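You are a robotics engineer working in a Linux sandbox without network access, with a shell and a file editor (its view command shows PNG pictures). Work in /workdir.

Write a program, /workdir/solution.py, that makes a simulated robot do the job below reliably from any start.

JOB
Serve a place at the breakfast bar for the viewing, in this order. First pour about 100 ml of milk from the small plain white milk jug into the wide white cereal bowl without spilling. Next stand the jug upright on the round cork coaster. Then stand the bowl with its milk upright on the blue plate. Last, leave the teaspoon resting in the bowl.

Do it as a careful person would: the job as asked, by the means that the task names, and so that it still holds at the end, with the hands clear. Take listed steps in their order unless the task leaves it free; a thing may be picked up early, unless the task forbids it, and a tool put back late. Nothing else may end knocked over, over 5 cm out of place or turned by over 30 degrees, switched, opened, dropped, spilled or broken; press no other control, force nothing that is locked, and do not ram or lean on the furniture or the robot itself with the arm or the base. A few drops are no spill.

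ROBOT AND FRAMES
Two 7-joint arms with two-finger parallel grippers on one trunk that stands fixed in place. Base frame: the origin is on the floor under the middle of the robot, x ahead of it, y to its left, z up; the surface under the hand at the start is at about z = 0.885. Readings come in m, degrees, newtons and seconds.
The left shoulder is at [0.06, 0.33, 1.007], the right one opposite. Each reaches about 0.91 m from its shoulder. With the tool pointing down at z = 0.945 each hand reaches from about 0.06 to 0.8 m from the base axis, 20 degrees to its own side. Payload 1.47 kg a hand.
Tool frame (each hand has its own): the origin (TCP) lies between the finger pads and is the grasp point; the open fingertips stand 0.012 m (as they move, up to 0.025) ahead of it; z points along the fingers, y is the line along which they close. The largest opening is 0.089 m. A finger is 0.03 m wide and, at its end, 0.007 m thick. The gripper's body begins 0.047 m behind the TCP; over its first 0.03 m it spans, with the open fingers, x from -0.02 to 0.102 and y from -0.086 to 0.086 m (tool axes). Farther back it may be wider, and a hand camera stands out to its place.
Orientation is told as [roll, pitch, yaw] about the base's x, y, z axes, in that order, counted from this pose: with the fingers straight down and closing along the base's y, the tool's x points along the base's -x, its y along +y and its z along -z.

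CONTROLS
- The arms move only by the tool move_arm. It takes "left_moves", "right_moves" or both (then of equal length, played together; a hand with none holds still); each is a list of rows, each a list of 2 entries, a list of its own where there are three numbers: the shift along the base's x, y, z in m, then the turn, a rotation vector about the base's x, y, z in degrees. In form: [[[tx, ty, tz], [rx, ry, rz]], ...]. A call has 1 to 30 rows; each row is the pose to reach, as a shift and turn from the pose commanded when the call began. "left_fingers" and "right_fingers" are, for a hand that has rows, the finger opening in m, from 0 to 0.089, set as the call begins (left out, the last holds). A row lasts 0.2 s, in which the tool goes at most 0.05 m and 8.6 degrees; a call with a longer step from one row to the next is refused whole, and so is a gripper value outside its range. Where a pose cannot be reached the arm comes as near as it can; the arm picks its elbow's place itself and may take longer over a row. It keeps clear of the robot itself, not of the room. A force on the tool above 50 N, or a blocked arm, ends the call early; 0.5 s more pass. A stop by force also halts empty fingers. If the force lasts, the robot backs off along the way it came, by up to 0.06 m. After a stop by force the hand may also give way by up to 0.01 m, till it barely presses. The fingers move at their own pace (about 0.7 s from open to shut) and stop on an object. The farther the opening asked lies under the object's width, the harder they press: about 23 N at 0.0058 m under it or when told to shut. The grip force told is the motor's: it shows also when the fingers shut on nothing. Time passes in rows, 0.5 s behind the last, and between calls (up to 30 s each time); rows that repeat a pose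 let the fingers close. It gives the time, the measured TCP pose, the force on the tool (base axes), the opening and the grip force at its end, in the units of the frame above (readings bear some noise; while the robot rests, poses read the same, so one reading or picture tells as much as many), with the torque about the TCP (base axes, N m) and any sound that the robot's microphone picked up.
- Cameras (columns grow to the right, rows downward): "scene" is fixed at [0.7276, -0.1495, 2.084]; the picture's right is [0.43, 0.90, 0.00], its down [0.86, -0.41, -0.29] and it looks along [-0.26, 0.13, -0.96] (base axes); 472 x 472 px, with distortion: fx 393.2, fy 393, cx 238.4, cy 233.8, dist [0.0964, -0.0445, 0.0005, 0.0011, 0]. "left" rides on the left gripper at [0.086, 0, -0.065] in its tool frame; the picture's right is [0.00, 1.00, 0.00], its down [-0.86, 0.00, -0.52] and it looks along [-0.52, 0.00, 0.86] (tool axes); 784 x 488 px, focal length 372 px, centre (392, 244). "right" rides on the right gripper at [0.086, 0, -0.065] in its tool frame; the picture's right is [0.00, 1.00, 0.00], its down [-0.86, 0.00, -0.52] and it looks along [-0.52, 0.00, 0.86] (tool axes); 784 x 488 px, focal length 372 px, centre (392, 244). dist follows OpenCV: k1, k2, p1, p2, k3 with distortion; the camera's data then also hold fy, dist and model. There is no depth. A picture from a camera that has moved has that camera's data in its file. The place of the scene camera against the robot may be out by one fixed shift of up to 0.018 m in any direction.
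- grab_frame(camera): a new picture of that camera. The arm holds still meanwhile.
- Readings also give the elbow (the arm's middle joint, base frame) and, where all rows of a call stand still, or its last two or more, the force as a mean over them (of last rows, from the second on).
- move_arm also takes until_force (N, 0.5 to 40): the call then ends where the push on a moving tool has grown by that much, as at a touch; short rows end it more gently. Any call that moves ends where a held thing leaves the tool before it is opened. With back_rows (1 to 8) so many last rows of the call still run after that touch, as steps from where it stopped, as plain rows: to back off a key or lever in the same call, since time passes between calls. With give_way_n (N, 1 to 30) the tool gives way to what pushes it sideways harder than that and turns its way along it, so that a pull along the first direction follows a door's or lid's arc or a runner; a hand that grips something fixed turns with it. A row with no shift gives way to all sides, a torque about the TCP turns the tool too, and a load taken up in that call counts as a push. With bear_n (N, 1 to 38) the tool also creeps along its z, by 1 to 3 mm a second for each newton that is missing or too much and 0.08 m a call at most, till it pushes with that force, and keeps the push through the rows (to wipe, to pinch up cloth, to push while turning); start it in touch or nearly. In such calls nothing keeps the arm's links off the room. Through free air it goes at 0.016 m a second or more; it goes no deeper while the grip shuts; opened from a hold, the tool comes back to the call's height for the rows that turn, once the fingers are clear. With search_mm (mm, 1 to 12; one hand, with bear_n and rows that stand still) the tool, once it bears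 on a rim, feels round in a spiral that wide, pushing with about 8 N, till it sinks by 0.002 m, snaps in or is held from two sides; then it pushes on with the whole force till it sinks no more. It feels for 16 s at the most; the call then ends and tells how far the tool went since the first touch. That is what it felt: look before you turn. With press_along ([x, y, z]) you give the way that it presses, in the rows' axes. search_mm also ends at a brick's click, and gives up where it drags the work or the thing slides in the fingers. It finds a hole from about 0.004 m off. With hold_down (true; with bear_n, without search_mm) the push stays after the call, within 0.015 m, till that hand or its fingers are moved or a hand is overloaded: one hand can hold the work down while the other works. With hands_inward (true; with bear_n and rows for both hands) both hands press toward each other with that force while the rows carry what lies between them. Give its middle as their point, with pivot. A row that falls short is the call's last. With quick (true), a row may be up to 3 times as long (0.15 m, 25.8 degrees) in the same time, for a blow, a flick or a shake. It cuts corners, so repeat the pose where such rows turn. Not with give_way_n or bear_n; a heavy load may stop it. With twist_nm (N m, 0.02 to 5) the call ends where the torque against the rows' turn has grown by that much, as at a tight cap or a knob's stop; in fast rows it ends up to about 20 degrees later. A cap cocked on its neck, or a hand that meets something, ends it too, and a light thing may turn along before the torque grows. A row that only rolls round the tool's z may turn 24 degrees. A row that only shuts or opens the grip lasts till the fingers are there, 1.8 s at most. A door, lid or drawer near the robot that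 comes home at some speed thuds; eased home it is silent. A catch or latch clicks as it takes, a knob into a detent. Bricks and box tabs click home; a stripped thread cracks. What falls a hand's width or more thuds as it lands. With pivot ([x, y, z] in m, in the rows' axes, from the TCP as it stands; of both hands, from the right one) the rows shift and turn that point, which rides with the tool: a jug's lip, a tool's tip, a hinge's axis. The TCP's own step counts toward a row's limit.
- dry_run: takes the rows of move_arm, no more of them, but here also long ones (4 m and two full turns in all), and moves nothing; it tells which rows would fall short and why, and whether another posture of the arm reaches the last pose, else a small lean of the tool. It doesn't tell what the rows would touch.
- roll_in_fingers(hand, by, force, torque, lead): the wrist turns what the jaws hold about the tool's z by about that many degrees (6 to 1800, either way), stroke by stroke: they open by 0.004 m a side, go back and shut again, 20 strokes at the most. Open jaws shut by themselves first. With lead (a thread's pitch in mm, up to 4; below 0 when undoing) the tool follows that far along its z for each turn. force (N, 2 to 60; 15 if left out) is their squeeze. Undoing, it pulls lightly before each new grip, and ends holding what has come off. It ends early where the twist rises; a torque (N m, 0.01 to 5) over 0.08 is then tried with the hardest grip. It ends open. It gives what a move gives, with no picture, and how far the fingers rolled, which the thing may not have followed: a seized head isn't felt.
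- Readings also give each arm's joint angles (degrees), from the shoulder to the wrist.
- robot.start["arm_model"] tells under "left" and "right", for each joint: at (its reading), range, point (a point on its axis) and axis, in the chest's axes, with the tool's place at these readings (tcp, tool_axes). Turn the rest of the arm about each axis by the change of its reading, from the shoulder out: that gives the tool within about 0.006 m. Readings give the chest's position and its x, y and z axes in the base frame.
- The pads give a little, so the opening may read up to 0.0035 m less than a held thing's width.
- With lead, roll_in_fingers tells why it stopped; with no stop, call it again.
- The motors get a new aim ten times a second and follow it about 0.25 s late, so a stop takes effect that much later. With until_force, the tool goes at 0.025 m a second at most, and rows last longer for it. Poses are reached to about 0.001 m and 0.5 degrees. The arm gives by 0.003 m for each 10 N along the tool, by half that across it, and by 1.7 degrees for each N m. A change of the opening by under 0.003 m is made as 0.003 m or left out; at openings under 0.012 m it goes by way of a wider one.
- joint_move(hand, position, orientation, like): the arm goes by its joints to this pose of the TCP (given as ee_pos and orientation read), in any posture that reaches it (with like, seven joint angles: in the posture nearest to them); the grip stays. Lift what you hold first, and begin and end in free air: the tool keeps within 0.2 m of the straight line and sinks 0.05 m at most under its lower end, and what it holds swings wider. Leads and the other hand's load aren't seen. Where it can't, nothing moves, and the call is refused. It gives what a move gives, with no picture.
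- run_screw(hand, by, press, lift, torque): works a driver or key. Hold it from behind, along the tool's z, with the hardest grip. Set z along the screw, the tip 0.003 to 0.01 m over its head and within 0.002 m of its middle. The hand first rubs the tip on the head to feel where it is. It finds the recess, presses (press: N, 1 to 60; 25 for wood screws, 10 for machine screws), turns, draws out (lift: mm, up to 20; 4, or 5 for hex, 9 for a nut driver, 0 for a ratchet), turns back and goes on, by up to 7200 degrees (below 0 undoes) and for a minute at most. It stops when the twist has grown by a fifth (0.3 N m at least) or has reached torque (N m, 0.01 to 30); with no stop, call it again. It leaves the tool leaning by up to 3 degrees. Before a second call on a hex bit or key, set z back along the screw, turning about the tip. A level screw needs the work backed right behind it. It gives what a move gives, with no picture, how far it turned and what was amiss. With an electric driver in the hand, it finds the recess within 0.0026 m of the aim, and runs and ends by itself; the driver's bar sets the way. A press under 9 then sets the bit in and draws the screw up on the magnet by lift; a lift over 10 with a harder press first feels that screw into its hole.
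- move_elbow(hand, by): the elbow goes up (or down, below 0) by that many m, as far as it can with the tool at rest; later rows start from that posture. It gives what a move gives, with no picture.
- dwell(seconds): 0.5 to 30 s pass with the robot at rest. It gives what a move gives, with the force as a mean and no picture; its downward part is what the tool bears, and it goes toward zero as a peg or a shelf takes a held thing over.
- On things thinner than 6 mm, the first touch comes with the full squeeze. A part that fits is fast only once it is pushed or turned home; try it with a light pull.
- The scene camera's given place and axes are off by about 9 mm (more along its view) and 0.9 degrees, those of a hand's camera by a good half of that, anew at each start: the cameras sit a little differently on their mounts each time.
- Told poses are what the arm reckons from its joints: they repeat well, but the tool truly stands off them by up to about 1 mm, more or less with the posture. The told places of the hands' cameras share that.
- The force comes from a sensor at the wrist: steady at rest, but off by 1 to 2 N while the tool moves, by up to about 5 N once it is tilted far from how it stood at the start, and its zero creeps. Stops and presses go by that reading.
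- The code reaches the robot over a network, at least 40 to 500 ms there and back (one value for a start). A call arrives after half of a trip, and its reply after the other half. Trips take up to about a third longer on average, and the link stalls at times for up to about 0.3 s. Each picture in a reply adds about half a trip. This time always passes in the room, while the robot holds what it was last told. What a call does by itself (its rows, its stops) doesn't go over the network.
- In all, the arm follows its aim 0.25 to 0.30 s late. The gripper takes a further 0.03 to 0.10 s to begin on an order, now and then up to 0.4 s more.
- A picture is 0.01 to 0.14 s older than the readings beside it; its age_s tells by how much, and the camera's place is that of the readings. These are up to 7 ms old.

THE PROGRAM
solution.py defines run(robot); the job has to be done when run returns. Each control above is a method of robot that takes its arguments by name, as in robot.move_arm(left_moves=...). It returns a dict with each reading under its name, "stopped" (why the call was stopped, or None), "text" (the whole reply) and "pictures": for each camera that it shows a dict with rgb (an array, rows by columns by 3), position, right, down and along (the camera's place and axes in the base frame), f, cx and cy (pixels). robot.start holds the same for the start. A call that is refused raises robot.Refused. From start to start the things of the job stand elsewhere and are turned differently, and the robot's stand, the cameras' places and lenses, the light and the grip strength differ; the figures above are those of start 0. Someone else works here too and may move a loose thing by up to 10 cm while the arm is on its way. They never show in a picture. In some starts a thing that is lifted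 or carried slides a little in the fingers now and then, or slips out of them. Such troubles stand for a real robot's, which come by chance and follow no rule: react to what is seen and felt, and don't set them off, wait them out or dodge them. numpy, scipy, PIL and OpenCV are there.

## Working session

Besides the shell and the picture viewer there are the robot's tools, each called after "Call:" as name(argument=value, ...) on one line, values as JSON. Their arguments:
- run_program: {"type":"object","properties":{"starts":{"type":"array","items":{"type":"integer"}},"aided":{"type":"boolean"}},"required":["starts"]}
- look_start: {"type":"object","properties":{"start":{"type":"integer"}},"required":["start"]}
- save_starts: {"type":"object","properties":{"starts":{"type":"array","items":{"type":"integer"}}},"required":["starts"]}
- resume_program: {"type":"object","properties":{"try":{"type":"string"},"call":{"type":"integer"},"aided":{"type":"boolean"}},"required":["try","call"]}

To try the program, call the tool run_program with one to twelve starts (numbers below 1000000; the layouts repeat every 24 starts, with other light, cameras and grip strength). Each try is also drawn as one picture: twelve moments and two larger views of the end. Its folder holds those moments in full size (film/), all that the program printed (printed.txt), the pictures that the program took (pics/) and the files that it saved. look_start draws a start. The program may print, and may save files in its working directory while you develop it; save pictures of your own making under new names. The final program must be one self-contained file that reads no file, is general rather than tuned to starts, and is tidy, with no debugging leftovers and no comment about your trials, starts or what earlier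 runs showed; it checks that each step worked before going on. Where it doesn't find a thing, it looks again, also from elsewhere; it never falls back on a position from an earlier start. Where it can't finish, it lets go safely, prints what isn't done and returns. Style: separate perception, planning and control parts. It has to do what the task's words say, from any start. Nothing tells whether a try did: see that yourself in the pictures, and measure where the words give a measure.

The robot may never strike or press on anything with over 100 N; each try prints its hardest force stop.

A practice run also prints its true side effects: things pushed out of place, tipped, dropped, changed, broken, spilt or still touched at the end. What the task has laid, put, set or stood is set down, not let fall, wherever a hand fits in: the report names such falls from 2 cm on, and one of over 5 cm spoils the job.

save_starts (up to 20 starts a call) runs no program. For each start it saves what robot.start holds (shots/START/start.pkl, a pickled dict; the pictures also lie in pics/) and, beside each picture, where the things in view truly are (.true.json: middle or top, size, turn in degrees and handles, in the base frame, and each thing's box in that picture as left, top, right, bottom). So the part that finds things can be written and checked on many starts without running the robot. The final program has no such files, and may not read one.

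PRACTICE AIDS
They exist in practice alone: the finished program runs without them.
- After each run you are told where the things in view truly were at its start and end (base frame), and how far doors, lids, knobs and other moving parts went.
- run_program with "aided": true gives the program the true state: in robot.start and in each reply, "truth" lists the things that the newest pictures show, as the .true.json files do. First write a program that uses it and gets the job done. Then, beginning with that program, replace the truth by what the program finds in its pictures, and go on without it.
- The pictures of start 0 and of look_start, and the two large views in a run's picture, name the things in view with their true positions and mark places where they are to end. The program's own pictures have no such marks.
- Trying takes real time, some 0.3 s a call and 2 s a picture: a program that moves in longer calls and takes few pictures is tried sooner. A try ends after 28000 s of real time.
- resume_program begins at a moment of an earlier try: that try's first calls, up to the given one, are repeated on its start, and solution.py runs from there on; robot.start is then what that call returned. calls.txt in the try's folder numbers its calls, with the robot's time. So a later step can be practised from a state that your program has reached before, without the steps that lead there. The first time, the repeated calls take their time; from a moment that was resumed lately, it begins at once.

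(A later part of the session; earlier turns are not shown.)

```bash
cd /workdir/dev; cat p0_head.py p1_view.py
```

```text
"""Serve a place at the breakfast bar.

Pour 100 ml of milk from the jug into the bowl, stand the jug on the coaster,
stand the bowl on the blue plate and leave the teaspoon resting in the bowl.

Parts: geometry, shapes, perception, planning, control, the job.
Lengths are in metres, angles in degrees; a pose is a 4 x 4 matrix.
"""
import contextlib
import copy
import itertools
from collections import namedtuple

import cv2
import numpy as np
from scipy.spatial.transform import Rotation

# =============================================================================
# Geometry
# =============================================================================

TOOL_DOWN = np.diag([-1.0, 1.0, -1.0])  # tool axes at orientation [0, 0, 0]
inv = np.linalg.inv


def pose_of(position=(0, 0, 0), axes=None):
    pose = np.eye(4)
    pose[:3, 3] = position
    if axes is not None:
        pose[:3, :3] = axes
    return pose


def shift(x=0.0, y=0.0, z=0.0):
    return pose_of((x, y, z))


def turn(axis, angle):
    return pose_of(axes=Rotation.from_euler(axis, angle, degrees=True).as_matrix())


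def about_z(angles):
    return Rotation.from_rotvec(np.outer(angles, (0, 0, 1)), degrees=True)


def standing(xy, height, heading=0.0):
    """Pose of an upright thing whose foot is at this place."""
    return shift(xy[0], xy[1], height) @ turn("z", heading)


def aimed(heading, pitch):
    """Tool pointing along a heading and pitched down, its camera on top."""
    return turn("z", heading) @ turn("y", pitch) @ pose_of(axes=[[0, 0, 1], [0, -1, 0], [1, 0, 0]])


def moved(pose, points):
    """Points (n, 3) carried by one pose or by a stack of poses."""
    return points @ np.swapaxes(pose[..., :3, :3], -1, -2) + pose[..., None, :3, 3]


def wrapped(angle):
    return (angle + 180.0) % 360.0 - 180.0


def bearing(vector):
    return np.degrees(np.arctan2(vector[..., 1], vector[..., 0]))


def heading_of(pose):
    return bearing(pose[..., :3, 0])


def tilt_of(pose):
    return np.degrees(np.arccos(np.clip(pose[2, 2], -1, 1)))


def pitch_of(pose):
    """How far a pose is tipped forward, about its own y."""
    return np.degrees(np.arctan2(-pose[2, 0], pose[2, 2]))


def dip_of(tools):
    """How far tool poses point down."""
    return -np.degrees(np.arcsin(np.clip(tools[..., 2, 2], -1, 1)))


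def upright(pose, height):
    """A pose that is pitched about its own y, set upright at a height."""
    return standing(pose[:2, 3], height, bearing(pose[:3, 1]) - 90)


def distance(a, b):
    return np.linalg.norm(a[:3, 3] - b[:3, 3])


def apart(a, b):
    """Level distance between two poses."""
    return np.linalg.norm(a[:2, 3] - b[:2, 3])


def turned_by(a, b):
    return np.degrees(Rotation.from_matrix(a[:3, :3] @ b[:3, :3].T).magnitude())


def ring(radius, height, count):
    angle = np.linspace(-np.pi, np.pi, count, endpoint=False)
    return np.c_[radius * np.cos(angle), radius * np.sin(angle), np.full(count, height)]


def box(xs, ys, zs):
    return np.array([(x, y, z) for x in xs for y in ys for z in zs], float)


# =============================================================================
# Shapes
#
# A thing's frame has its origin in the middle of its foot, with z up.  The
# jug's x points to its spout, the spoon's x from its handle to its head.
# =============================================================================

BAR = 0.885  # height of the bar top
WORKPLACE, WORKPLACE_HALF = (0.6, 0.15), 0.75  # the square about all that the arms reach on it
ROBOT_FRONT = 0.27  # nearer than this, the robot's own body shows beside the bar
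CLUTTER_HEIGHT = 0.14  # taken for other things on the bar

JUG_HEIGHT, JUG_RIM, JUG_WALL, JUG_SPOUT = 0.1, 0.0303, 0.0028, 0.0078
JUG_HANDLE = np.array([(-0.040, 0.0868), (-0.046, 0.0875), (-0.054, 0.0862), (-0.062, 0.082),
                       (-0.0676, 0.075), (-0.0706, 0.0655), (-0.070, 0.0577)])  # its middle: x, z
JUG_HANDLE_RADIUS, JUG_HANDLE_BREADTH = 0.0041, (0, 0.0017, 0)
JUG_TILTS = (20, 30, 40, 50, 60, 70, 75, 80, 90, 95)
JUG_HOLDS = (215, 201, 180, 146, 96, 45, 25, 10, 0, -20)  # ml that stay in it at these tilts
BOWL_LEVELS = (0.008, 0.011, 0.017, 0.023, 0.028, 0.036, 0.05)
BOWL_RADII = (0.029, 0.0345, 0.0415, 0.047, 0.051, 0.0565, 0.064)  # inside, at these levels
BOWL_HOLDS = (0, 8, 31, 62, 94, 156, 291)  # ml up to these levels
BOWL_HEIGHT, BOWL_RIM, BOWL_WALL = 0.068, 0.0743, 0.002
COASTER_HEIGHT, COASTER_RIM = 0.006, 0.05
PLATE_HEIGHT, PLATE_RIM, PLATE_WELL = 0.0225, 0.0922, 0.013  # it lies on a larger plate
MAT_RIM = 0.17  # the place mat under the plates
SPOON_HEIGHT = 0.008

# Edges to look for: points on a line, its direction there, how far to its right
# the edge shows (for a rounded rim or handle), by which vector a flattened handle
# is broader than that, and the sign of the change in brightness from left to
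# right (0 where that isn't known).  The right of a ring is its outside.
Outline = namedtuple("Outline", "points tangents sides breadths signs")


def outline(points, side=0.0, sign=0, breadth=(0.0, 0.0, 0.0)):
    step, count = np.gradient(points, axis=0), len(points)
    return Outline(points, step / np.linalg.norm(step, axis=1, keepdims=True),
                   np.full(count, side), np.tile(breadth, (count, 1)), np.full(count, sign))


def joined(*outlines):
    return Outline(*(np.concatenate(parts) for parts in zip(*outlines)))


def carried(pose, shape):
    return shape._replace(points=moved(pose, shape.points), tangents=shape.tangents @ pose[:3, :3].T,
                          breadths=shape.breadths @ pose[:3, :3].T)


def jug_rim(inset, count):
    angle = np.linspace(-180, 180, count, endpoint=False)
    radius = JUG_RIM - inset + JUG_SPOUT * np.exp(-np.abs(angle / 21) ** 1.7)
    return ring(radius, JUG_HEIGHT - 0.0006, count)


def jug_outline():
    along = np.linspace(0, len(JUG_HANDLE) - 1, 14)
    x, z = (np.interp(along, np.arange(len(JUG_HANDLE)), column) for column in JUG_HANDLE.T)
    return joined(outline(jug_rim(JUG_WALL, 72), sign=1),
                  *(outline(np.c_[x, 0 * x, z], side * JUG_HANDLE_RADIUS, breadth=JUG_HANDLE_BREADTH)
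                    for side in (-1, 1)))


def bowl_outline():
    rim = ring(BOWL_RIM - BOWL_WALL / 2, BOWL_HEIGHT - 0.0005, 120)
    return joined(outline(rim, -BOWL_WALL, 1), outline(rim[::2], BOWL_WALL / 2))


def spoon_outline():
    x = np.linspace(-0.066, 0.018, 28)
    stem = np.c_[x, 0 * x, np.interp(x, (-0.04, -0.01, 0.018), (0.0052, 0.01, 0.0128))]
    width = np.interp(x, (-0.06, 0.015), (0.0036, 0.0013))
    end = ring(0.0036, 0.0052, 12)[3:10] * (-1, 1, 1) - (0.065, 0, 0)
    head = ring(1, SPOON_HEIGHT, 32)[2:-1] * (0.0226, 0.0141, 1) + (0.0464, 0, 0)
    return joined(outline(stem, width), outline(stem, -width), outline(end), outline(head))


def finger_outline():
    """Edges of the fully open fingers as the hand's camera sees them, in the tool frame."""
    edges = [np.linspace(start, end, 12) / 1000 for start, end in (
        ((10.6, 44.4, 10.8), (-11.8, 44.5, 10.8)), ((-15.5, 45.0, 7.0), (-15.6, 45.0, -12.5)),
        ((14.6, 50.3, 10.8), (14.5, 47.3, 10.8)), ((14.5, 51.8, 1.1), (14.5, 51.7, 8.9)),
        ((14.6, 53.0, -16.5), (14.6, 53.0, -7.4)))]
    return joined(*(outline(edge * (1, side, 1), sign=side) for edge in edges for side in (1, -1)))


JUG_OUTLINE, BOWL_OUTLINE = jug_outline(), bowl_outline()
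SPOON_OUTLINE = spoon_outline()
COASTER_OUTLINE = outline(ring(COASTER_RIM, COASTER_HEIGHT, 72), sign=-1)
PLATE_OUTLINE = outline(ring(PLATE_RIM, PLATE_HEIGHT, 120), sign=1)
FINGER_OUTLINE = finger_outline()

# The things as upright posts, each x, radius and top in the thing's frame.
POSTS = {"jug": [(0.003, 0.038, JUG_HEIGHT), (-0.05, 0.022, 0.091)],
         "bowl": [(0, BOWL_RIM, BOWL_HEIGHT)],
         "coaster": [(0, COASTER_RIM, COASTER_HEIGHT)],
         "plate": [(0, 0.125, 0.028), (0, MAT_RIM, 0.003)],
         "spoon": [(x, 0.025, 0.014) for x in (-0.047, 0, 0.047)]}
LOAD_RADIUS = 0.075  # nothing that is carried is wider

# The gripper's body and its camera as balls, each x, y, z and radius in the tool frame.
HAND_BALLS = np.array([(0, 0.06, -0.065, 0.028), (0, -0.06, -0.065, 0.028), (0, 0, -0.085, 0.04),
                       (0.095, 0, -0.085, 0.025), (-0.045, 0, -0.1, 0.022),
                       (0, 0, -0.15, 0.045), (0, 0, -0.235, 0.05)])
OPEN = 0.089  # widest opening of the fingers
CAMERA, SIGHT = (0.086, 0, -0.065), (-0.44, 0, 0.9)  # its place, and a line from there past the fingers
# The arm as balls, each with its way from the wrist along the axes of the fifth and the sixth
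# joint, or from the elbow along that of the fourth, and with its radius.
FOREARM_BALLS = np.array([(0, 0, 0.05), (0, 0.062, 0.044), (0.1, 0.06, 0.035), (0.2, 0, 0.05), (0.3, 0, 0.055)])
ELBOW_BALLS = np.array([(0, 0.06), (0.075, 0.05)])
MAST = (-0.09, 0.0, 0.04, 2.0)  # x, y, radius, top
OWN_COLUMN, PARKED_ARM = (0.07, 1.09), (0.11, 1.45)  # radius and top about a shoulder


# Points whose hull covers a thing.
HULLS = {"jug": np.r_[jug_rim(-0.001, 36), ring(0.036, 0.038, 24), ring(0.027, 0, 24)],
         "bowl": np.r_[ring(0.077, BOWL_HEIGHT, 36), ring(0.068, 0.038, 36), ring(0.045, 0.008, 24)],
         "spoon": box((-0.075, 0.07), (-0.008, 0.008), (0, 0.014))}


def finger_hulls(gap):
    """Points whose hulls cover the two fingers, in the tool frame."""
    tip = np.interp(gap, (0, 0.057, 0.089), (0.025, 0.022, 0.012))
    finger = np.r_[box((-0.016, 0.016), (gap / 2, gap / 2 + 0.009), (tip,)),
                   box((-0.017, 0.017), (gap / 2, gap / 2 + 0.016), (tip - 0.025,)),
                   box((-0.019, 0.019), (gap / 2, gap / 2 + 0.035), (tip - 0.055,))]
    return finger, finger * (1, -1, 1)


# =============================================================================
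# Perception
# =============================================================================

Sighting = namedtuple("Sighting", "pose score")
SEARCH = 0.14  # how far from its last place a thing is looked for
FAINT = 0.006  # slope, a pixel, of an edge that only just shows


class View:
    """A picture together with the place of the camera that took it."""

    def __init__(self, picture, correction=np.eye(4)):
        self.told = pose_of(picture["position"], np.c_[picture["right"], picture["down"], picture["along"]])
        self.camera = self.told @ correction
        self.focal = np.array([picture["f"], picture.get("fy", picture["f"])])
        self.centre = np.array([picture["cx"], picture["cy"]]) - 0.5
        self.distortion = picture.get("dist")
        rgb = cv2.GaussianBlur(picture["rgb"].astype(np.float32), (0, 0), 0.8)
        grey = rgb.mean(axis=2)
        white = np.median(rgb[grey >= np.percentile(grey, 60)], axis=0)
        logs = np.log(rgb / white.astype(np.float32) + 0.05)
        self.light = logs.mean(axis=2)  # log of the brightness: near 0 on the bar
        self.warmth = logs[..., 0] - logs[..., 2]  # red against blue: near 0 on white
        self.clear = np.ones(grey.shape, np.uint8)  # 0 where something hides the bar

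    def pixels(self, points):
        local = (points - self.camera[:3, 3]) @ self.camera[:3, :3]
        flat = np.clip(local[..., :2] / np.maximum(local[..., 2:], 1e-3), -3, 3)
        if self.distortion is not None:
            k1, k2, p1, p2, k3 = self.distortion
            x, y = flat[..., 0], flat[..., 1]
            r = np.minimum(x * x + y * y, 1.5)
            gain = 1 + k1 * r + k2 * r ** 2 + k3 * r ** 3
            flat = np.stack([x * gain + 2 * p1 * x * y + p2 * (r + 2 * x * x),
                             y * gain + p1 * (r + 2 * y * y) + 2 * p2 * x * y], -1)
        return flat * self.focal + self.centre

    def hull(self, points):
        return cv2.convexHull(np.round(self.pixels(points)).astype(np.int32))

    def hide(self, points, margin=6):
        """Leave out of every search what the hull of these points covers."""
        cv2.fillConvexPoly(self.clear, self.hull(points), 0)
        cv2.polylines(self.clear, [self.hull(points)], True, 0, 2 * margin)

    def within(self, points):
        """This view with only what the hull of these points covers."""
        view = copy.copy(self)
        view.clear = self.clear & cv2.fillConvexPoly(np.zeros_like(self.clear), self.hull(points), 1)
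        return view

    def sample(self, image, pixels):
        pixels = pixels.astype(np.float32)
        return cv2.remap(image, pixels[..., 0], pixels[..., 1], cv2.INTER_LINEAR,
                         borderMode=cv2.BORDER_REPLICATE)

    def shows(self, pixels):
        pixels = pixels.astype(np.float32)
        return cv2.remap(self.clear, pixels[..., 0], pixels[..., 1], cv2.INTER_NEAREST) > 0

    def grain(self, points):
        """Length that one pixel covers at each point."""
        return np.maximum((points - self.camera[:3, 3]) @ self.camera[:3, 2], 0.05) / self.focal[0]

    def without(self, backdrop):
        """This view with only what has changed since an earlier one from nearly the same place.

        What was hidden in that is taken to have looked like its surroundings.
        """
        earlier, view, square = copy.copy(backdrop), copy.copy(self), np.ones((3, 3), np.uint8)
        earlier.camera = backdrop.told @ inv(self.told) @ self.camera
        marks = ring(0.1, BAR + PLATE_HEIGHT, 4) + (*self.camera[:2, 3], 0)
        warp = cv2.getPerspectiveTransform(*(each.pixels(marks).astype(np.float32) for each in (earlier, self)))
        before = cv2.inpaint(100 * np.exp(earlier.light), 1 - earlier.clear, 3, cv2.INPAINT_NS) / 100
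        before = cv2.warpPerspective(before, warp, self.light.shape[::-1], borderMode=cv2.BORDER_REPLICATE)
        now = np.exp(self.light)
        view.light = now - np.clip(now, cv2.erode(before, square), cv2.dilate(before, square))
        return view

    def coarsened(self, point, grain=0.0007):
        """This view with pixels that cover no less than a given length at a point."""
        scale = self.grain(point) / grain
        if scale > 0.9:
            return self
        view = copy.copy(self)
        view.light, view.warmth = (
            cv2.resize(cv2.GaussianBlur(image, (0, 0), 0.7 / scale), None, fx=scale, fy=scale)
            for image in (self.light, self.warmth))
        view.clear = cv2.resize(self.clear, None, fx=scale, fy=scale, interpolation=cv2.INTER_NEAREST)
        view.focal, view.centre = self.focal * scale, (self.centre + 0.5) * scale - 0.5
        return view


class Plan:
    """A view redrawn from above on a level plane: rows run along y, columns along x."""

    def __init__(self, view, centre, half, height, cell):
        steps = np.arange(-round(half / cell), round(half / cell) + 1) * cell
        xy = np.stack(np.meshgrid(steps + centre[0], steps + centre[1]), -1)
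        points = np.dstack([xy, np.full(xy.shape[:2], height)])
        pixels = view.pixels(points)
        seen = view.shows(pixels)
        x, y, width, depth = cv2.boundingRect(seen.astype(np.uint8))
        part = np.s_[y:y + max(depth, 1), x:x + max(width, 1)]
        self.view, self.cell, self.xy, self.pixels = view, cell, xy[part], pixels[part]
        self.seen = seen[part].astype(np.float32)
        self.blur = 0.5 * cell / np.median(view.grain(points[part]))
        self.light, self.warmth = self.drawn(view.light), self.drawn(view.warmth)

    def drawn(self, image):
        image = cv2.GaussianBlur(image, (0, 0), self.blur) if self.blur > 0.7 else image
        return self.view.sample(image, self.pixels)

    def offsets(self, reach):
        steps = np.arange(-round(reach / self.cell), round(reach / self.cell) + 1) * self.cell
        return np.meshgrid(steps, steps)

    def mean_under(self, image, kernel, least=0.35):
        """Mean of the image under a kernel at each place; NaN where too little is seen."""
        kernel = kernel.astype(np.float32) / kernel.sum()
        share = correlate(self.seen, kernel)
        total = correlate(image * self.seen, kernel)
        return np.where(share > least, total / np.maximum(share, 1e-3), np.nan)

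    def band(self, inner, outer):
        radius = np.hypot(*self.offsets(outer))
        return (radius >= inner) & (radius <= outer)

    def roundness(self, image, radius, sign=0):
        """How well edges, faint or strong, lie along a circle about each place.

        With a sign, only edges count where the image rises (1) or falls (-1) outward.
        """
        gx, gy = slopes(image - cv2.GaussianBlur(image, (0, 0), 3))
        size = np.sqrt(gx * gx + gy * gy + 0.01 ** 2)
        gx, gy = gx * self.seen / size, gy * self.seen / size
        x, y = self.offsets(radius + 3 * self.cell)
        kernel = np.exp(-0.5 * ((np.hypot(x, y) - radius) / (0.8 * self.cell)) ** 2)
        kernel /= kernel.sum()
        angle = np.arctan2(y, x)
        if sign:
            gx, gy = sign * gx, sign * gy
        else:
            gx, gy, angle = gx * gx - gy * gy, 2 * gx * gy, 2 * angle
        total = correlate(gx, kernel * np.cos(angle)) + correlate(gy, kernel * np.sin(angle))
        return total / np.maximum(correlate(self.seen, kernel), 0.6)

    def peaks(self, score, count, spacing):
        """Places of the highest scores, as (row, column)."""
        score = np.nan_to_num(score, nan=-np.inf)
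        found = []
        while len(found) < count and score.max() > -np.inf:
            index = np.unravel_index(score.argmax(), score.shape)
            found.append(index)
            score = np.where(np.linalg.norm(self.xy - self.xy[index], axis=2) < spacing,
                             -np.inf, score)
        return found


def slopes(image):
    return [cv2.Sobel(image, cv2.CV_32F, *order) / 8 for order in ((1, 0), (0, 1))]


def correlate(image, kernel):
    return cv2.filter2D(image.astype(np.float32), -1, kernel.astype(np.float32),
                        borderType=cv2.BORDER_CONSTANT)


def projected(view, shape, pose):
    """Pixels of an outline at one pose or at many, and the directions along and across it."""
    points = moved(pose, shape.points)
    at = view.pixels(points)
    along = view.pixels(moved(pose, shape.points + 1e-4 * shape.tangents)) - at
    along /= np.linalg.norm(along, axis=-1, keepdims=True) + 1e-12
    across = np.stack([-along[..., 1], along[..., 0]], -1)
    broader = np.abs(((view.pixels(moved(pose, shape.points + shape.breadths)) - at) * across).sum(axis=-1))
    aside = shape.sides / view.grain(points) + np.sign(shape.sides) * broader
    return at + across * aside[..., None], along, across


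def edge_profiles(view, image, shape, pose, offsets):
    """At offsets in pixels across each point of an outline: the image's slope, how surely
    that is an edge that runs along the outline, and whether the view shows the place."""
    at, along, across = (part[..., None, :] for part in projected(view, shape, pose))
    probes = at + offsets[:, None] * across
    rows = (-1, len(shape.points) * len(offsets), 2)
    patch = np.array([[view.sample(image, (probes + a * along + b * across).reshape(rows))
                       for b in (-0.75, 0.75)] for a in (-1.5, 0.0, 1.5)]).reshape((3, 2) + probes.shape[:-1])
    slope, slant = (patch[:, 1] - patch[:, 0]).mean(axis=0) / 1.5, (patch[2] - patch[0]).mean(axis=0) / 3
    slope = np.where(shape.signs[:, None] == 0, np.abs(slope), slope * shape.signs[:, None])
    sure = (np.maximum(slope, 0) ** 2 - 2 * slant ** 2) / (slope ** 2 + 2 * slant ** 2 + FAINT ** 2)
    return slope, sure, view.shows(probes.reshape(rows)).reshape(slope.shape)


def edge_score(view, image, shape, poses, slack=(0.0,), least=0.6):
    """Share of an outline that lies on edges; less where under the least share of it shows."""
    _, sure, seen = edge_profiles(view, image, shape, poses, np.array(slack))
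    seen = seen.all(axis=-1)
    return (sure.max(axis=-1) * seen).sum(axis=-1) / np.maximum(seen.sum(axis=-1), least * len(shape.points))


def nudged(pose, step):
    return pose @ pose_of(step[:3], Rotation.from_rotvec(step[3:], degrees=True).as_matrix())


def fit_outline(view, image, shape, pose, play, spans, least=0.6):
    """Pull an outline onto the edges of an image.

    play tells how far the pose may be off, along and about its own axes; spans
    are the distances in pixels over which each round looks for edges.
    """
    play = np.asarray(play, float)
    state = np.zeros(6)  # in units of play
    for span in spans:
        offsets = np.linspace(-span, span, 4 * int(np.ceil(span)) + 1)
        now = nudged(pose, state * play)
        slope, sure, seen = edge_profiles(view, image, shape, now, offsets)
        sure = np.maximum(sure, 0) * seen
        best = (slope * sure * np.exp(-0.5 * (offsets / span) ** 2))[:, 1:-1].argmax(axis=1) + 1
        rows = np.arange(len(best))
        low, top, high = (slope[rows, best + i] for i in (-1, 0, 1))
        bend = np.minimum(low - 2 * top + high, -1e-6)
        miss = offsets[best] + np.clip((low - high) / (2 * bend), -1, 1) * (offsets[1] - offsets[0])
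        at, _, across = projected(view, shape, now)
        trials = np.array([nudged(pose, (state + 1e-3 * unit) * play) for unit in np.eye(6)])
        rates = ((projected(view, shape, trials)[0] - at) * across).sum(axis=2).T / 1e-3
        step = np.zeros(6)
        for scale in (span, span / 2, span / 3, span / 3):
            weight = sure[rows, best] / (1 + ((miss - rates @ step) / scale) ** 2) ** 2
            step = np.linalg.solve(rates.T * weight @ rates + np.eye(6), rates.T * weight @ miss - state)
        state += step
    pose = nudged(pose, state * play)
    return Sighting(pose, edge_score(view, image, shape, pose, (-0.6, 0.6), least))
```

```bash
cd /workdir/dev; cat p2_find.py p3_plan.py
```

```text
def calibrate_camera(view, tool):
    """How the hand's camera truly sits, from where its open fingers show."""
    shape = carried(inv(view.camera) @ tool, FINGER_OUTLINE)
    side, depth = np.linspace(-0.011, 0.011, 23), np.linspace(-0.02, 0.02, 17)
    poses = view.camera @ np.array([shift(*step) for step in box(side, side, depth)])
    soft = cv2.GaussianBlur(view.light, (0, 0), 2.5) * 0.1
    start = poses[edge_score(view, soft, shape, poses).argmax()]
    fit = fit_outline(view, view.light, shape, start, [0.004] * 3 + [0.3] * 3, (8, 5, 3, 2, 2))
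    return Sighting(inv(fit.pose) @ view.camera, fit.score)


def best_of(sightings):
    return max(sightings, key=lambda sighting: sighting.score, default=Sighting(None, 0.0))


def find_disc(view, last, half, shape, tinted):
    """Likely places of a round thing on the bar that differs in colour from what lies about it."""
    radius, height, sign = np.hypot(*shape.points[0, :2]), BAR + shape.points[0, 2], shape.signs[0]
    plan = Plan(view, last[:2, 3], half + radius, height, 0.003)
    inside = plan.mean_under(tinted(plan.warmth), plan.band(0.8 * radius, radius - 0.003), 0.15)
    outside = plan.mean_under(tinted(plan.warmth), plan.band(radius + 0.006, radius + 0.02), 0.15)
    tint = np.maximum(inside - outside, 0)
    found = []
    for index in plan.peaks(plan.roundness(plan.warmth, radius, sign) * tint, 2, radius):
        pose = standing(plan.xy[index], BAR)
        near = view.coarsened(pose[:3, 3], 0.001)
        fit = fit_outline(near, near.warmth, shape, pose, [0.005, 0.005, 0, 0, 0, 0], (5, 3), 0.4)
        found.append(Sighting(fit.pose, fit.score * np.sqrt(tint[index])))
    return found


def find_coaster(view, last, half):
    return best_of(find_disc(view, last, half, COASTER_OUTLINE, lambda warmth: warmth > 0.3))


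def find_plate(view, last, half):
    return best_of(find_disc(view, last, half, PLATE_OUTLINE, lambda warmth: warmth < -0.12))


def fit_white(view, shape, poses, play, gain=1.0):
    """The best of some poses of a white thing, pulled onto its edges."""
    near = view.coarsened(moved(poses[0], shape.points).mean(axis=0))
    pose = poses[edge_score(near, gain * near.light, shape, poses, least=1).argmax()]
    fit = fit_outline(near, gain * near.light, shape, pose, play, (3, 2, 1.5), 0.75)
    inside = near.pixels(moved(fit.pose, shape.points[shape.signs > 0] * (0.85, 0.85, 1)))[None]
    white = ((near.sample(near.light, inside) > -1.0) & (np.abs(near.sample(near.warmth, inside) - 0.08) < 0.25))
    return Sighting(fit.pose, fit.score * min(np.mean(white | ~near.shows(inside)) / 0.6, 1) ** 2)


def rim_places(view, last, half, radius, height, count):
    """Places about which a light rim lies round a darker hollow; and the last place."""
    plan = Plan(view, last[:2, 3], half + radius, last[2, 3] + height, 0.0015)
    white = (plan.light > -1.0) & (np.abs(plan.warmth - 0.08) < 0.25)
    score = plan.roundness(plan.light, radius, 1) * plan.mean_under(white, plan.band(0.7 * radius, radius), 0.2) ** 2
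    return [last[:2, 3]] + [plan.xy[index] for index in plan.peaks(score, count, 0.005)]


def find_bowl(view, last, half):
    steps = np.linspace(-0.003, 0.003, 7)
    trials = np.array([shift(*step) for step in box(steps, steps, [0])])
    return best_of([fit_white(view, BOWL_OUTLINE, standing(place, last[2, 3]) @ trials, [0.003, 0.003, 0.0005, 0, 0, 0])
                    for place in rim_places(view, last, half, BOWL_RIM - 1.5 * BOWL_WALL, BOWL_HEIGHT, 3)])


def find_jug(view, last, half):
    steps = np.linspace(-0.002, 0.002, 5)
    trials = np.array([standing(xy, 0, heading) for xy in box(steps, steps, [0]) for heading in range(0, 360, 8)])
    return best_of([fit_white(view, JUG_OUTLINE, standing(place, last[2, 3], heading_of(last)) @ trials, [0.003, 0.003, 0.0005, 0, 0, 5], 0.5)
                    for place in rim_places(view, last, half, JUG_RIM - JUG_WALL, JUG_HEIGHT, 5)])


def spoon_matches(plan, headings):
    """For each heading and place, how nearly sharp edges on the smooth bar have the spoon's shape."""
    sharp = plan.drawn(np.clip(np.hypot(*slopes(plan.view.light)) / 0.04 - 0.7, 0, 1))
    rough = np.maximum(sharp, np.clip(-plan.light / 0.3 - 1.2, 0, 1))
    sharp = cv2.dilate(sharp, np.ones((3, 3), np.uint8))
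    x, y = plan.offsets(0.09)
    scores = []
    for heading in np.radians(headings):
        along, across = np.cos(heading) * x + np.sin(heading) * y, np.cos(heading) * y - np.sin(heading) * x
        head = (np.hypot((along - 0.046) / 0.023, across / 0.0145) - 1) * 0.0145
        stem = np.hypot(np.maximum(np.abs(along + 0.022) - 0.044, 0), across) - 0.003
        beside = np.minimum(head, stem)
        parts = [plan.mean_under(sharp, part, 0.3)
                 for part in (stem < 0, (head < 0.002) & (across > 0.009), (head < 0.002) & (across < -0.009))]
        around = (beside > 0.007) * (beside < 0.018) * (1 + 8 * (np.abs(across) < 0.005))
        scores.append(np.min(parts, axis=0) - 1.5 * plan.mean_under(rough, around, 0.3))
    return np.nan_to_num(np.array(scores), nan=-2)


def fit_spoon(view, rough):
    trials = np.array([standing(xy, 0, heading) for heading in range(-6, 7, 2)
                       for xy in box(np.linspace(-0.009, 0.009, 7), np.linspace(-0.0045, 0.0045, 7), [0])])
    near = view.coarsened(rough[:3, 3], 0.001)
    dim = 0.3 * near.light
    pose = rough @ trials[edge_score(near, dim, SPOON_OUTLINE, rough @ trials, least=1).argmax()]
    return fit_outline(near, dim, SPOON_OUTLINE, pose, [0.003, 0.003, 0, 0, 0, 3], (2.5, 1.5), 0.8)


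def find_spoon(view, last, half):
    plan = Plan(view.coarsened(last[:3, 3], 0.001), last[:2, 3], half + 0.09, BAR + SPOON_HEIGHT, 0.003)
    headings = np.arange(0, 360, 8)
    matches = spoon_matches(plan, headings)
    best = matches.max(axis=0)
    roughs = [standing(plan.xy[index], BAR, headings[matches[(..., *index)].argmax()])
              for index in plan.peaks(best, 3, 0.05)]
    found = []
    for rough in [standing(last[:2, 3], BAR, heading_of(last))] + roughs:
        fit = fit_spoon(view, rough)
        near = np.linalg.norm(plan.xy - fit.pose[:2, 3], axis=2) < 0.008
        alike = np.abs(wrapped(headings - heading_of(fit.pose))) < 8
        found.append(Sighting(fit.pose, fit.score * matches[alike][:, near].max(initial=0)))
    return best_of(found)


# How a thing is found, and the least scores to trust: anywhere, and near its last place.
Finder = namedtuple("Finder", "find anywhere nearby")
FINDERS = {"jug": Finder(find_jug, 0.66, 0.6), "bowl": Finder(find_bowl, 0.58, 0.36),
           "coaster": Finder(find_coaster, 0.75, 0.45), "plate": Finder(find_plate, 0.7, 0.4),
           "spoon": Finder(find_spoon, 0.53, 0.43)}


def find_near(view, name, last):
    """The pose of a thing near its last one, or None."""
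    sighting = FINDERS[name].find(view, last, SEARCH)
    return sighting.pose if sighting.score > FINDERS[name].nearby else None


def find_close_up(view, shape, pose):
    """A thing's pose, in a view so close that only a part of it shows; None if it has shifted."""
    near = view.coarsened(moved(pose, shape.points).mean(axis=0), 0.001)
    fit = fit_outline(near, 0.4 * near.light, shape, pose, [0.003, 0.003, 0, 0, 0, 3], (4, 2.5, 1.5), 0.25)
    return fit.pose if fit.score > 0.42 else None


def find_held_jug(view, last, tool):
    """The pose of the jug in the fingers, where it may have swung, sagged or slid; or None."""
    near = view.coarsened(moved(last, JUG_OUTLINE.points).mean(axis=0), 0.001)
    dim, pinch = 0.4 * near.light, pose_of(tool[:3, 3], last[:3, :3])
    swings = np.array([tool @ turn("y", angle) @ inv(tool) for angle in range(-24, 25, 4)])
    sags = np.array([pinch @ shift(0, y, z) @ turn("y", angle) @ inv(pinch)
                     for angle, y, z in box(range(-15, 19, 3), (-0.004, 0, 0.004), (0, -0.004, -0.008))])
    poses = (swings[:, None] @ sags @ last).reshape(-1, 4, 4)
    scores = edge_score(near, dim, JUG_OUTLINE, poses, (-1, 1), 0.45)
    starts = [last, *poses[np.argsort(-scores)[:4]]]
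    best = best_of(fit_outline(near, dim, carried(inv(pinch) @ last, JUG_OUTLINE), start @ inv(last) @ pinch,
                               [0.002, 0.003, 0.003, 4, 4, 3], (3, 2, 1.5), 0.45) for start in starts)
    return best.pose @ inv(pinch) @ last if best.score > 0.55 else None


def find_all(views, names):
    """The best pose that any of the views gives for each of some things, where it can be trusted."""
    found = {}
    for name in names:
        best = best_of(FINDERS[name].find(view, standing(WORKPLACE, BAR), WORKPLACE_HALF) for view in views)
        if best.score > FINDERS[name].anywhere:
            found[name] = best.pose
    return found


def milk_edge(view, bowl):
    """The level in the bowl at which a creamy disc ends, and how clearly that shows."""
    levels = np.arange(0.0115, 0.046, 0.00025)
    discs = np.array([shift(z=level) @ np.diag([radius, radius, 1, 1])
                      for level, radius in zip(levels, np.interp(levels, BOWL_LEVELS, BOWL_RADII))])
    cream = cv2.GaussianBlur(view.warmth + 0.3 * view.light, (0, 0), 1.0) * 0.5
    circle, steps = outline(ring(1, 0, 90), sign=-1), np.linspace(-0.003, 0.003, 9)
    inside = view.within(moved(bowl, ring(BOWL_RIM - 3 * BOWL_WALL, BOWL_HEIGHT, 60)))
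    scores = np.max([edge_score(inside, cream, circle, bowl @ shift(*step) @ discs, least=0.4)
                     for step in box(steps, steps, [0])], axis=0)
    return levels[scores.argmax()], scores.max()


def milk_in(view, bowl):
    """Millilitres in the bowl, or None if no milk shows."""
    level, score = milk_edge(view, bowl)
    return np.interp(level, BOWL_LEVELS, BOWL_HOLDS) if score > 0.4 else None


def streak_in(view, bowl):
    """The contrast of a thin thing, dark or bright, that crosses the bowl's inside toward its rim."""
    near = view.coarsened(bowl[:3, 3] + (0, 0, BOWL_HEIGHT), 0.0005)
    pixels = near.pixels(np.array([moved(bowl, ring(radius, BOWL_HEIGHT, 600))
                                   for radius in np.linspace(0.04, 0.066, 14)]))
    light, seen = near.sample(near.light, pixels), near.shows(pixels)
    before, after = (light - np.roll(light, step, axis=1) for step in (12, -12))
    streak = np.maximum(np.minimum(before, after), -np.maximum(before, after)) * seen
    lines = [[np.roll(row, round(slant * index)) for index, row in enumerate(streak)]
             for slant in np.linspace(-2.5, 2.5, 41)]
    return np.median(lines, axis=1).max()


def crossing(views, points):
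    """Where the lines meet along which each of some views sees its point."""
    rays = [point - view.camera[:3, 3] for view, point in zip(views, points)]
    across = [np.eye(3) - np.outer(ray, ray) / (ray @ ray) for ray in rays]
    return np.linalg.solve(sum(across), sum(part @ point for part, point in zip(across, points)))


def find_fallen_spoon(views, last):
    """The pose of a spoon that may lie on or lean against the plates, from views that show nothing else; or None."""
    sightings = [find_spoon(view, last, SEARCH) for view in views]
    if min(sighting.score for sighting in sightings) < 0.2:
        return None
    ends = [moved(sighting.pose, box((0.046, -0.046), [0], [SPOON_HEIGHT])) for sighting in sightings]
    head, tail = (crossing(views, points) for points in zip(*ends))
    if max(abs(head[2] - BAR - 0.025), abs(tail[2] - BAR - 0.025)) > 0.06:
        return None
    head[2], tail[2] = max(head[2], BAR + SPOON_HEIGHT), max(tail[2], BAR + SPOON_HEIGHT)
    slope = np.degrees(np.arctan2((tail - head)[2], np.linalg.norm((head - tail)[:2])))
    return shift(*(head + tail) / 2) @ turn("z", bearing(head - tail)) @ turn("y", slope) @ shift(z=-SPOON_HEIGHT)


def disc(radius, cell):
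    size = 2 * round(radius / cell) + 1
    return cv2.getStructuringElement(cv2.MORPH_ELLIPSE, (size, size))


def bar_masks(views, xy, cell):
    """At places on the bar: whether only edges show there, and whether the plain bar does."""
    points = np.dstack([xy, np.full(xy.shape[:2], BAR)])
    edged, empty, plain = np.zeros((3, *xy.shape[:2]), bool)
    for view in views:
        pixels = view.pixels(points)
        slope = np.hypot(*slopes(cv2.GaussianBlur(view.light, (0, 0), 1.2)))
        slope = view.sample(cv2.dilate(slope, np.ones((5, 5), np.uint8)), pixels)
        smooth = view.shows(pixels) & (slope < 0.03)
        _, labels, sizes, _ = cv2.connectedComponentsWithStats(smooth.astype(np.uint8), connectivity=4)
        wide = smooth & (sizes[labels, cv2.CC_STAT_AREA] * cell ** 2 > 0.04)
        edged |= view.shows(pixels) & (slope > 0.05)
        empty |= wide
        plain |= wide & (view.sample(view.light, pixels) > -0.3)
    return edged & ~empty & (xy[..., 0] > ROBOT_FRONT), plain


def map_bar(views, poses):
    """Where other things stand, as posts (x, y, radius, top), and places where the bar is bare."""
    cell = 0.005
    steps = np.arange(-WORKPLACE_HALF, WORKPLACE_HALF, cell)
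    xy = np.stack(np.meshgrid(steps, steps), -1) + WORKPLACE
    edged, plain = bar_masks(views, xy, cell)
    for name, pose in poses.items():
        for x, radius, _ in POSTS[name]:
            edged &= np.linalg.norm(xy - (pose @ shift(x))[:2, 3], axis=2) > radius + 0.015
    solid = edged.astype(np.uint8)
    for operation, radius in ((cv2.MORPH_CLOSE, 0.03), (cv2.MORPH_OPEN, 0.03), (cv2.MORPH_CLOSE, 0.1)):
        solid = cv2.morphologyEx(solid, operation, disc(radius, cell))
    for contour in cv2.findContours(solid, cv2.RETR_EXTERNAL, cv2.CHAIN_APPROX_SIMPLE)[0]:
        cv2.fillConvexPoly(solid, cv2.convexHull(contour), 1)
    inward = cell * cv2.distanceTransform(solid, cv2.DIST_L2, 3)
    tops = BAR + np.minimum(0.06 + 1.5 * inward, CLUTTER_HEIGHT)
    clutter = np.dstack([xy, np.full(solid.shape, 0.028), tops])[::8, ::8][solid[::8, ::8] > 0]
    bare = cv2.erode((plain & (solid == 0)).astype(np.uint8), disc(LOAD_RADIUS, cell))
    return clutter, xy[::4, ::4][bare[::4, ::4] > 0]


# =============================================================================
# Planning
# =============================================================================

REGRASP = 3.0  # cost of setting a thing down and taking it anew
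DEAD_END = 4 * REGRASP  # cost of a hold in which the next step can't be done
BARRED = 100.0  # cost of what an arm can't or mustn't do
LIFT = 0.02  # how far a load is kept above the things that it passes over
MARGIN = 0.03  # and how far to the side of what it passes by
FAR_LOOK, NEAR_LOOK = 0.13, 0.06  # distances, along the tool, of the looks before a grasp
VIEW_HEIGHT, VIEW_PITCH = BAR + 0.27, 32.0  # of the camera and of the hand, to look while it holds the jug
LOW_PITCHES = (11.0, 17.0, 24.0)  # of a hand at the jug's handle; a flatter one would touch the bar

# A manner of holding: the opening to come and go with, the least and the greatest gap
# of the fingers in a sound grip, and how high the thing is carried over the bare bar.
Style = namedtuple("Style", "opening gaps lift")
BY_HANDLE, BY_NECK = Style(0.03, (0.013, 0.022), 0.025), Style(OPEN, (0.056, 0.07), 0.008)
BY_RIM, BY_STEM = Style(0.04, (0.006, 0.022), 0.02), Style(0.03, (0.005, 0.014), 0.015)
# A way to hold a thing: the tool's pose in the thing's frame, the joint angles at
# the first look and with the thing in the hand, and what it costs to get there.
Hold = namedtuple("Hold", "hand style grip entry joints cost")
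# What a thing is taken for: series of poses to choose one from, what each costs, the styles
# that will do, a point to look at first, and an aim to go on to in the same hold.
Aim = namedtuple("Aim", "goals costs styles target afterwards", defaults=(None, None))
Handling = namedtuple("Handling", "cost hold goal stopover", defaults=(None, None, None))


def unwound(series):
    """A series of arm coordinates in which a small step of the twist stays small where it passes 180."""
    series[..., 3] = np.unwrap(series[..., 3], discont=270, axis=0, period=360)
    return series


class Chain:
    """Kinematics of one arm, for stacks of poses."""

    # Postures to start from: the tool down, so with the elbow to either side, and the wrist bent up.
    SEEDS = np.radians([[0, 0, 0, 90, 0, 90, 0], [-40, 0, 40, 90, 0, 90, 0],
                        [40, 0, -40, 90, 0, 90, 0], [0, 30, 0, 115, 0, -37, 0]])
    SCALE = np.array([1, 0.008, 1, 0.004, 0.004, 0.004])  # makes lengths of the coordinates

    def __init__(self, start, hand):
        model = start["arm_model"][hand]
        chest = pose_of(start["chest position"], np.transpose(start["chest axes"]))
        axes = np.array(model["axis"]) @ chest[:3, :3].T
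        self.axes = axes / np.linalg.norm(axes, axis=1, keepdims=True)
        self.points = moved(chest, np.array(model["point"]))
        self.shoulder = self.points[0]
        self.zero, self.limits = np.radians(model["at"]), np.radians(model["range"]).T
        self.tool = chest @ pose_of(
            model["tcp"], Rotation.from_matrix(np.transpose(model["tool_axes"])).as_matrix())
        self.twists = np.zeros((7, 4, 4))
        self.twists[:, :3, :3] = np.cross(np.eye(3), self.axes[:, None])
        self.twists[:, :3, 3] = np.cross(self.points, self.axes)

    def forward(self, joints):
        """Tool poses, and a point on each joint's axis and that axis."""
        frame = np.tile(np.eye(4), (len(joints), 1, 1))
        points, axes = [], []
        for angle, twist, point, axis in zip((joints - self.zero).T[..., None, None],
                                             self.twists, self.points, self.axes):
            points.append(frame[:, :3, :3] @ point + frame[:, :3, 3])
            axes.append(frame[:, :3, :3] @ axis)
            frame = frame @ (np.eye(4) + np.sin(angle) * twist + (1 - np.cos(angle)) * (twist @ twist))
        return frame @ self.tool, np.stack(points, 1), np.stack(axes, 1)

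    def solve(self, poses, joints, rounds):
        """Joint angles brought nearer to the poses by the least turns, as the arm itself does it."""
        for _ in range(rounds):
            tool, points, axes = self.forward(joints)
            spin = np.cross(tool[:, :3, :3], poses[:, :3, :3], axis=1).sum(axis=2) / 2
            error = np.c_[poses[:, :3, 3] - tool[:, :3, 3], 0.3 * spin]
            rates = np.concatenate([np.cross(axes, tool[:, None, :3, 3] - points), 0.3 * axes], 2)
            damped = np.swapaxes(rates, 1, 2) @ rates + 2e-4 * np.eye(6)
            step = (rates @ np.linalg.solve(damped, error[..., None]))[..., 0]
            step *= 0.4 / np.maximum(np.abs(step).max(axis=1, keepdims=True), 0.4)
            joints = np.clip(joints + step, *self.limits)
        return joints

    def coordinates(self, poses):
        """Poses as radius, bearing and height about the shoulder, then twist and lean.

        Along a straight line in these the arm swings round its shoulder, and a
        thing that is held upright at both ends stays upright.
        """
        offset = poses[:, :3, 3] - self.shoulder
        rotation = Rotation.from_matrix(poses[:, :3, :3] @ aimed(0, 90)[:3, :3].T)
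        quaternion = rotation.as_quat()
        heading = 2 * bearing(quaternion[:, [3, 2]])
        lean = (about_z(-heading) * rotation).as_rotvec(degrees=True)
        return np.c_[np.hypot(*offset[:, :2].T), bearing(offset), offset[:, 2],
                     wrapped(heading - bearing(offset)), lean[:, :2]]

    def poses_at(self, coordinates):
        radius, around, height, twist = coordinates[:, :4].T
        lean = Rotation.from_rotvec(np.c_[coordinates[:, 4:], 0 * radius], degrees=True)
        poses = np.tile(np.eye(4), (len(radius), 1, 1))
        poses[:, :3, :3] = (about_z(around + twist) * lean).as_matrix() @ aimed(0, 90)[:3, :3]
        poses[:, :3, 3] = self.shoulder + about_z(around).apply(np.c_[radius, 0 * radius, height])
        return poses

    def arc(self, *poses):
        """The way through some poses, as a function of shares from 0 to 1."""
        marks = unwound(self.coordinates(np.array(poses)))
        at = np.r_[0, np.cumsum(np.linalg.norm(np.diff(marks, axis=0) * self.SCALE, axis=1) + 1e-9)]
        return lambda shares: self.poses_at(
            np.transpose([np.interp(shares * at[-1], at, column) for column in marks.T]))

    def steps(self, joints, poses):
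        """Move each posture to each pose; step by step, gives those that are still going and their poses."""
        first, last = unwound(np.array([self.coordinates(self.forward(joints)[0]), self.coordinates(poses)]))
        counts = np.linalg.norm((last - first) * self.SCALE, axis=1) // 0.06 + 1
        for step in range(1, int(counts.max()) + 1):
            going = np.flatnonzero(counts >= step)
            poses = self.poses_at(first[going] + step / counts[going, None] * (last - first)[going])
            joints[going] = self.solve(poses, joints[going], 3)
            yield going, poses

    def reached(self, joints, poses):
        """Joint angles in which the arm comes to each pose from each posture."""
        joints = np.array(np.broadcast_to(joints, (len(poses), 7)))
        list(self.steps(joints, poses))
        return joints

    def postures(self, poses, seed=SEEDS[0]):
        """Joint angles in which the arm comes to each pose from a posture that faces it."""
        joints = np.tile(seed, (len(poses), 1))
        joints[:, 0] += np.radians(self.coordinates(poses)[:, 1]) * self.axes[0, 2]
        return self.reached(joints, poses)

    def entries(self, poses):
        """Postures for all the poses, from one seed after the other."""
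        return np.concatenate([self.postures(poses, seed) for seed in self.SEEDS])
```

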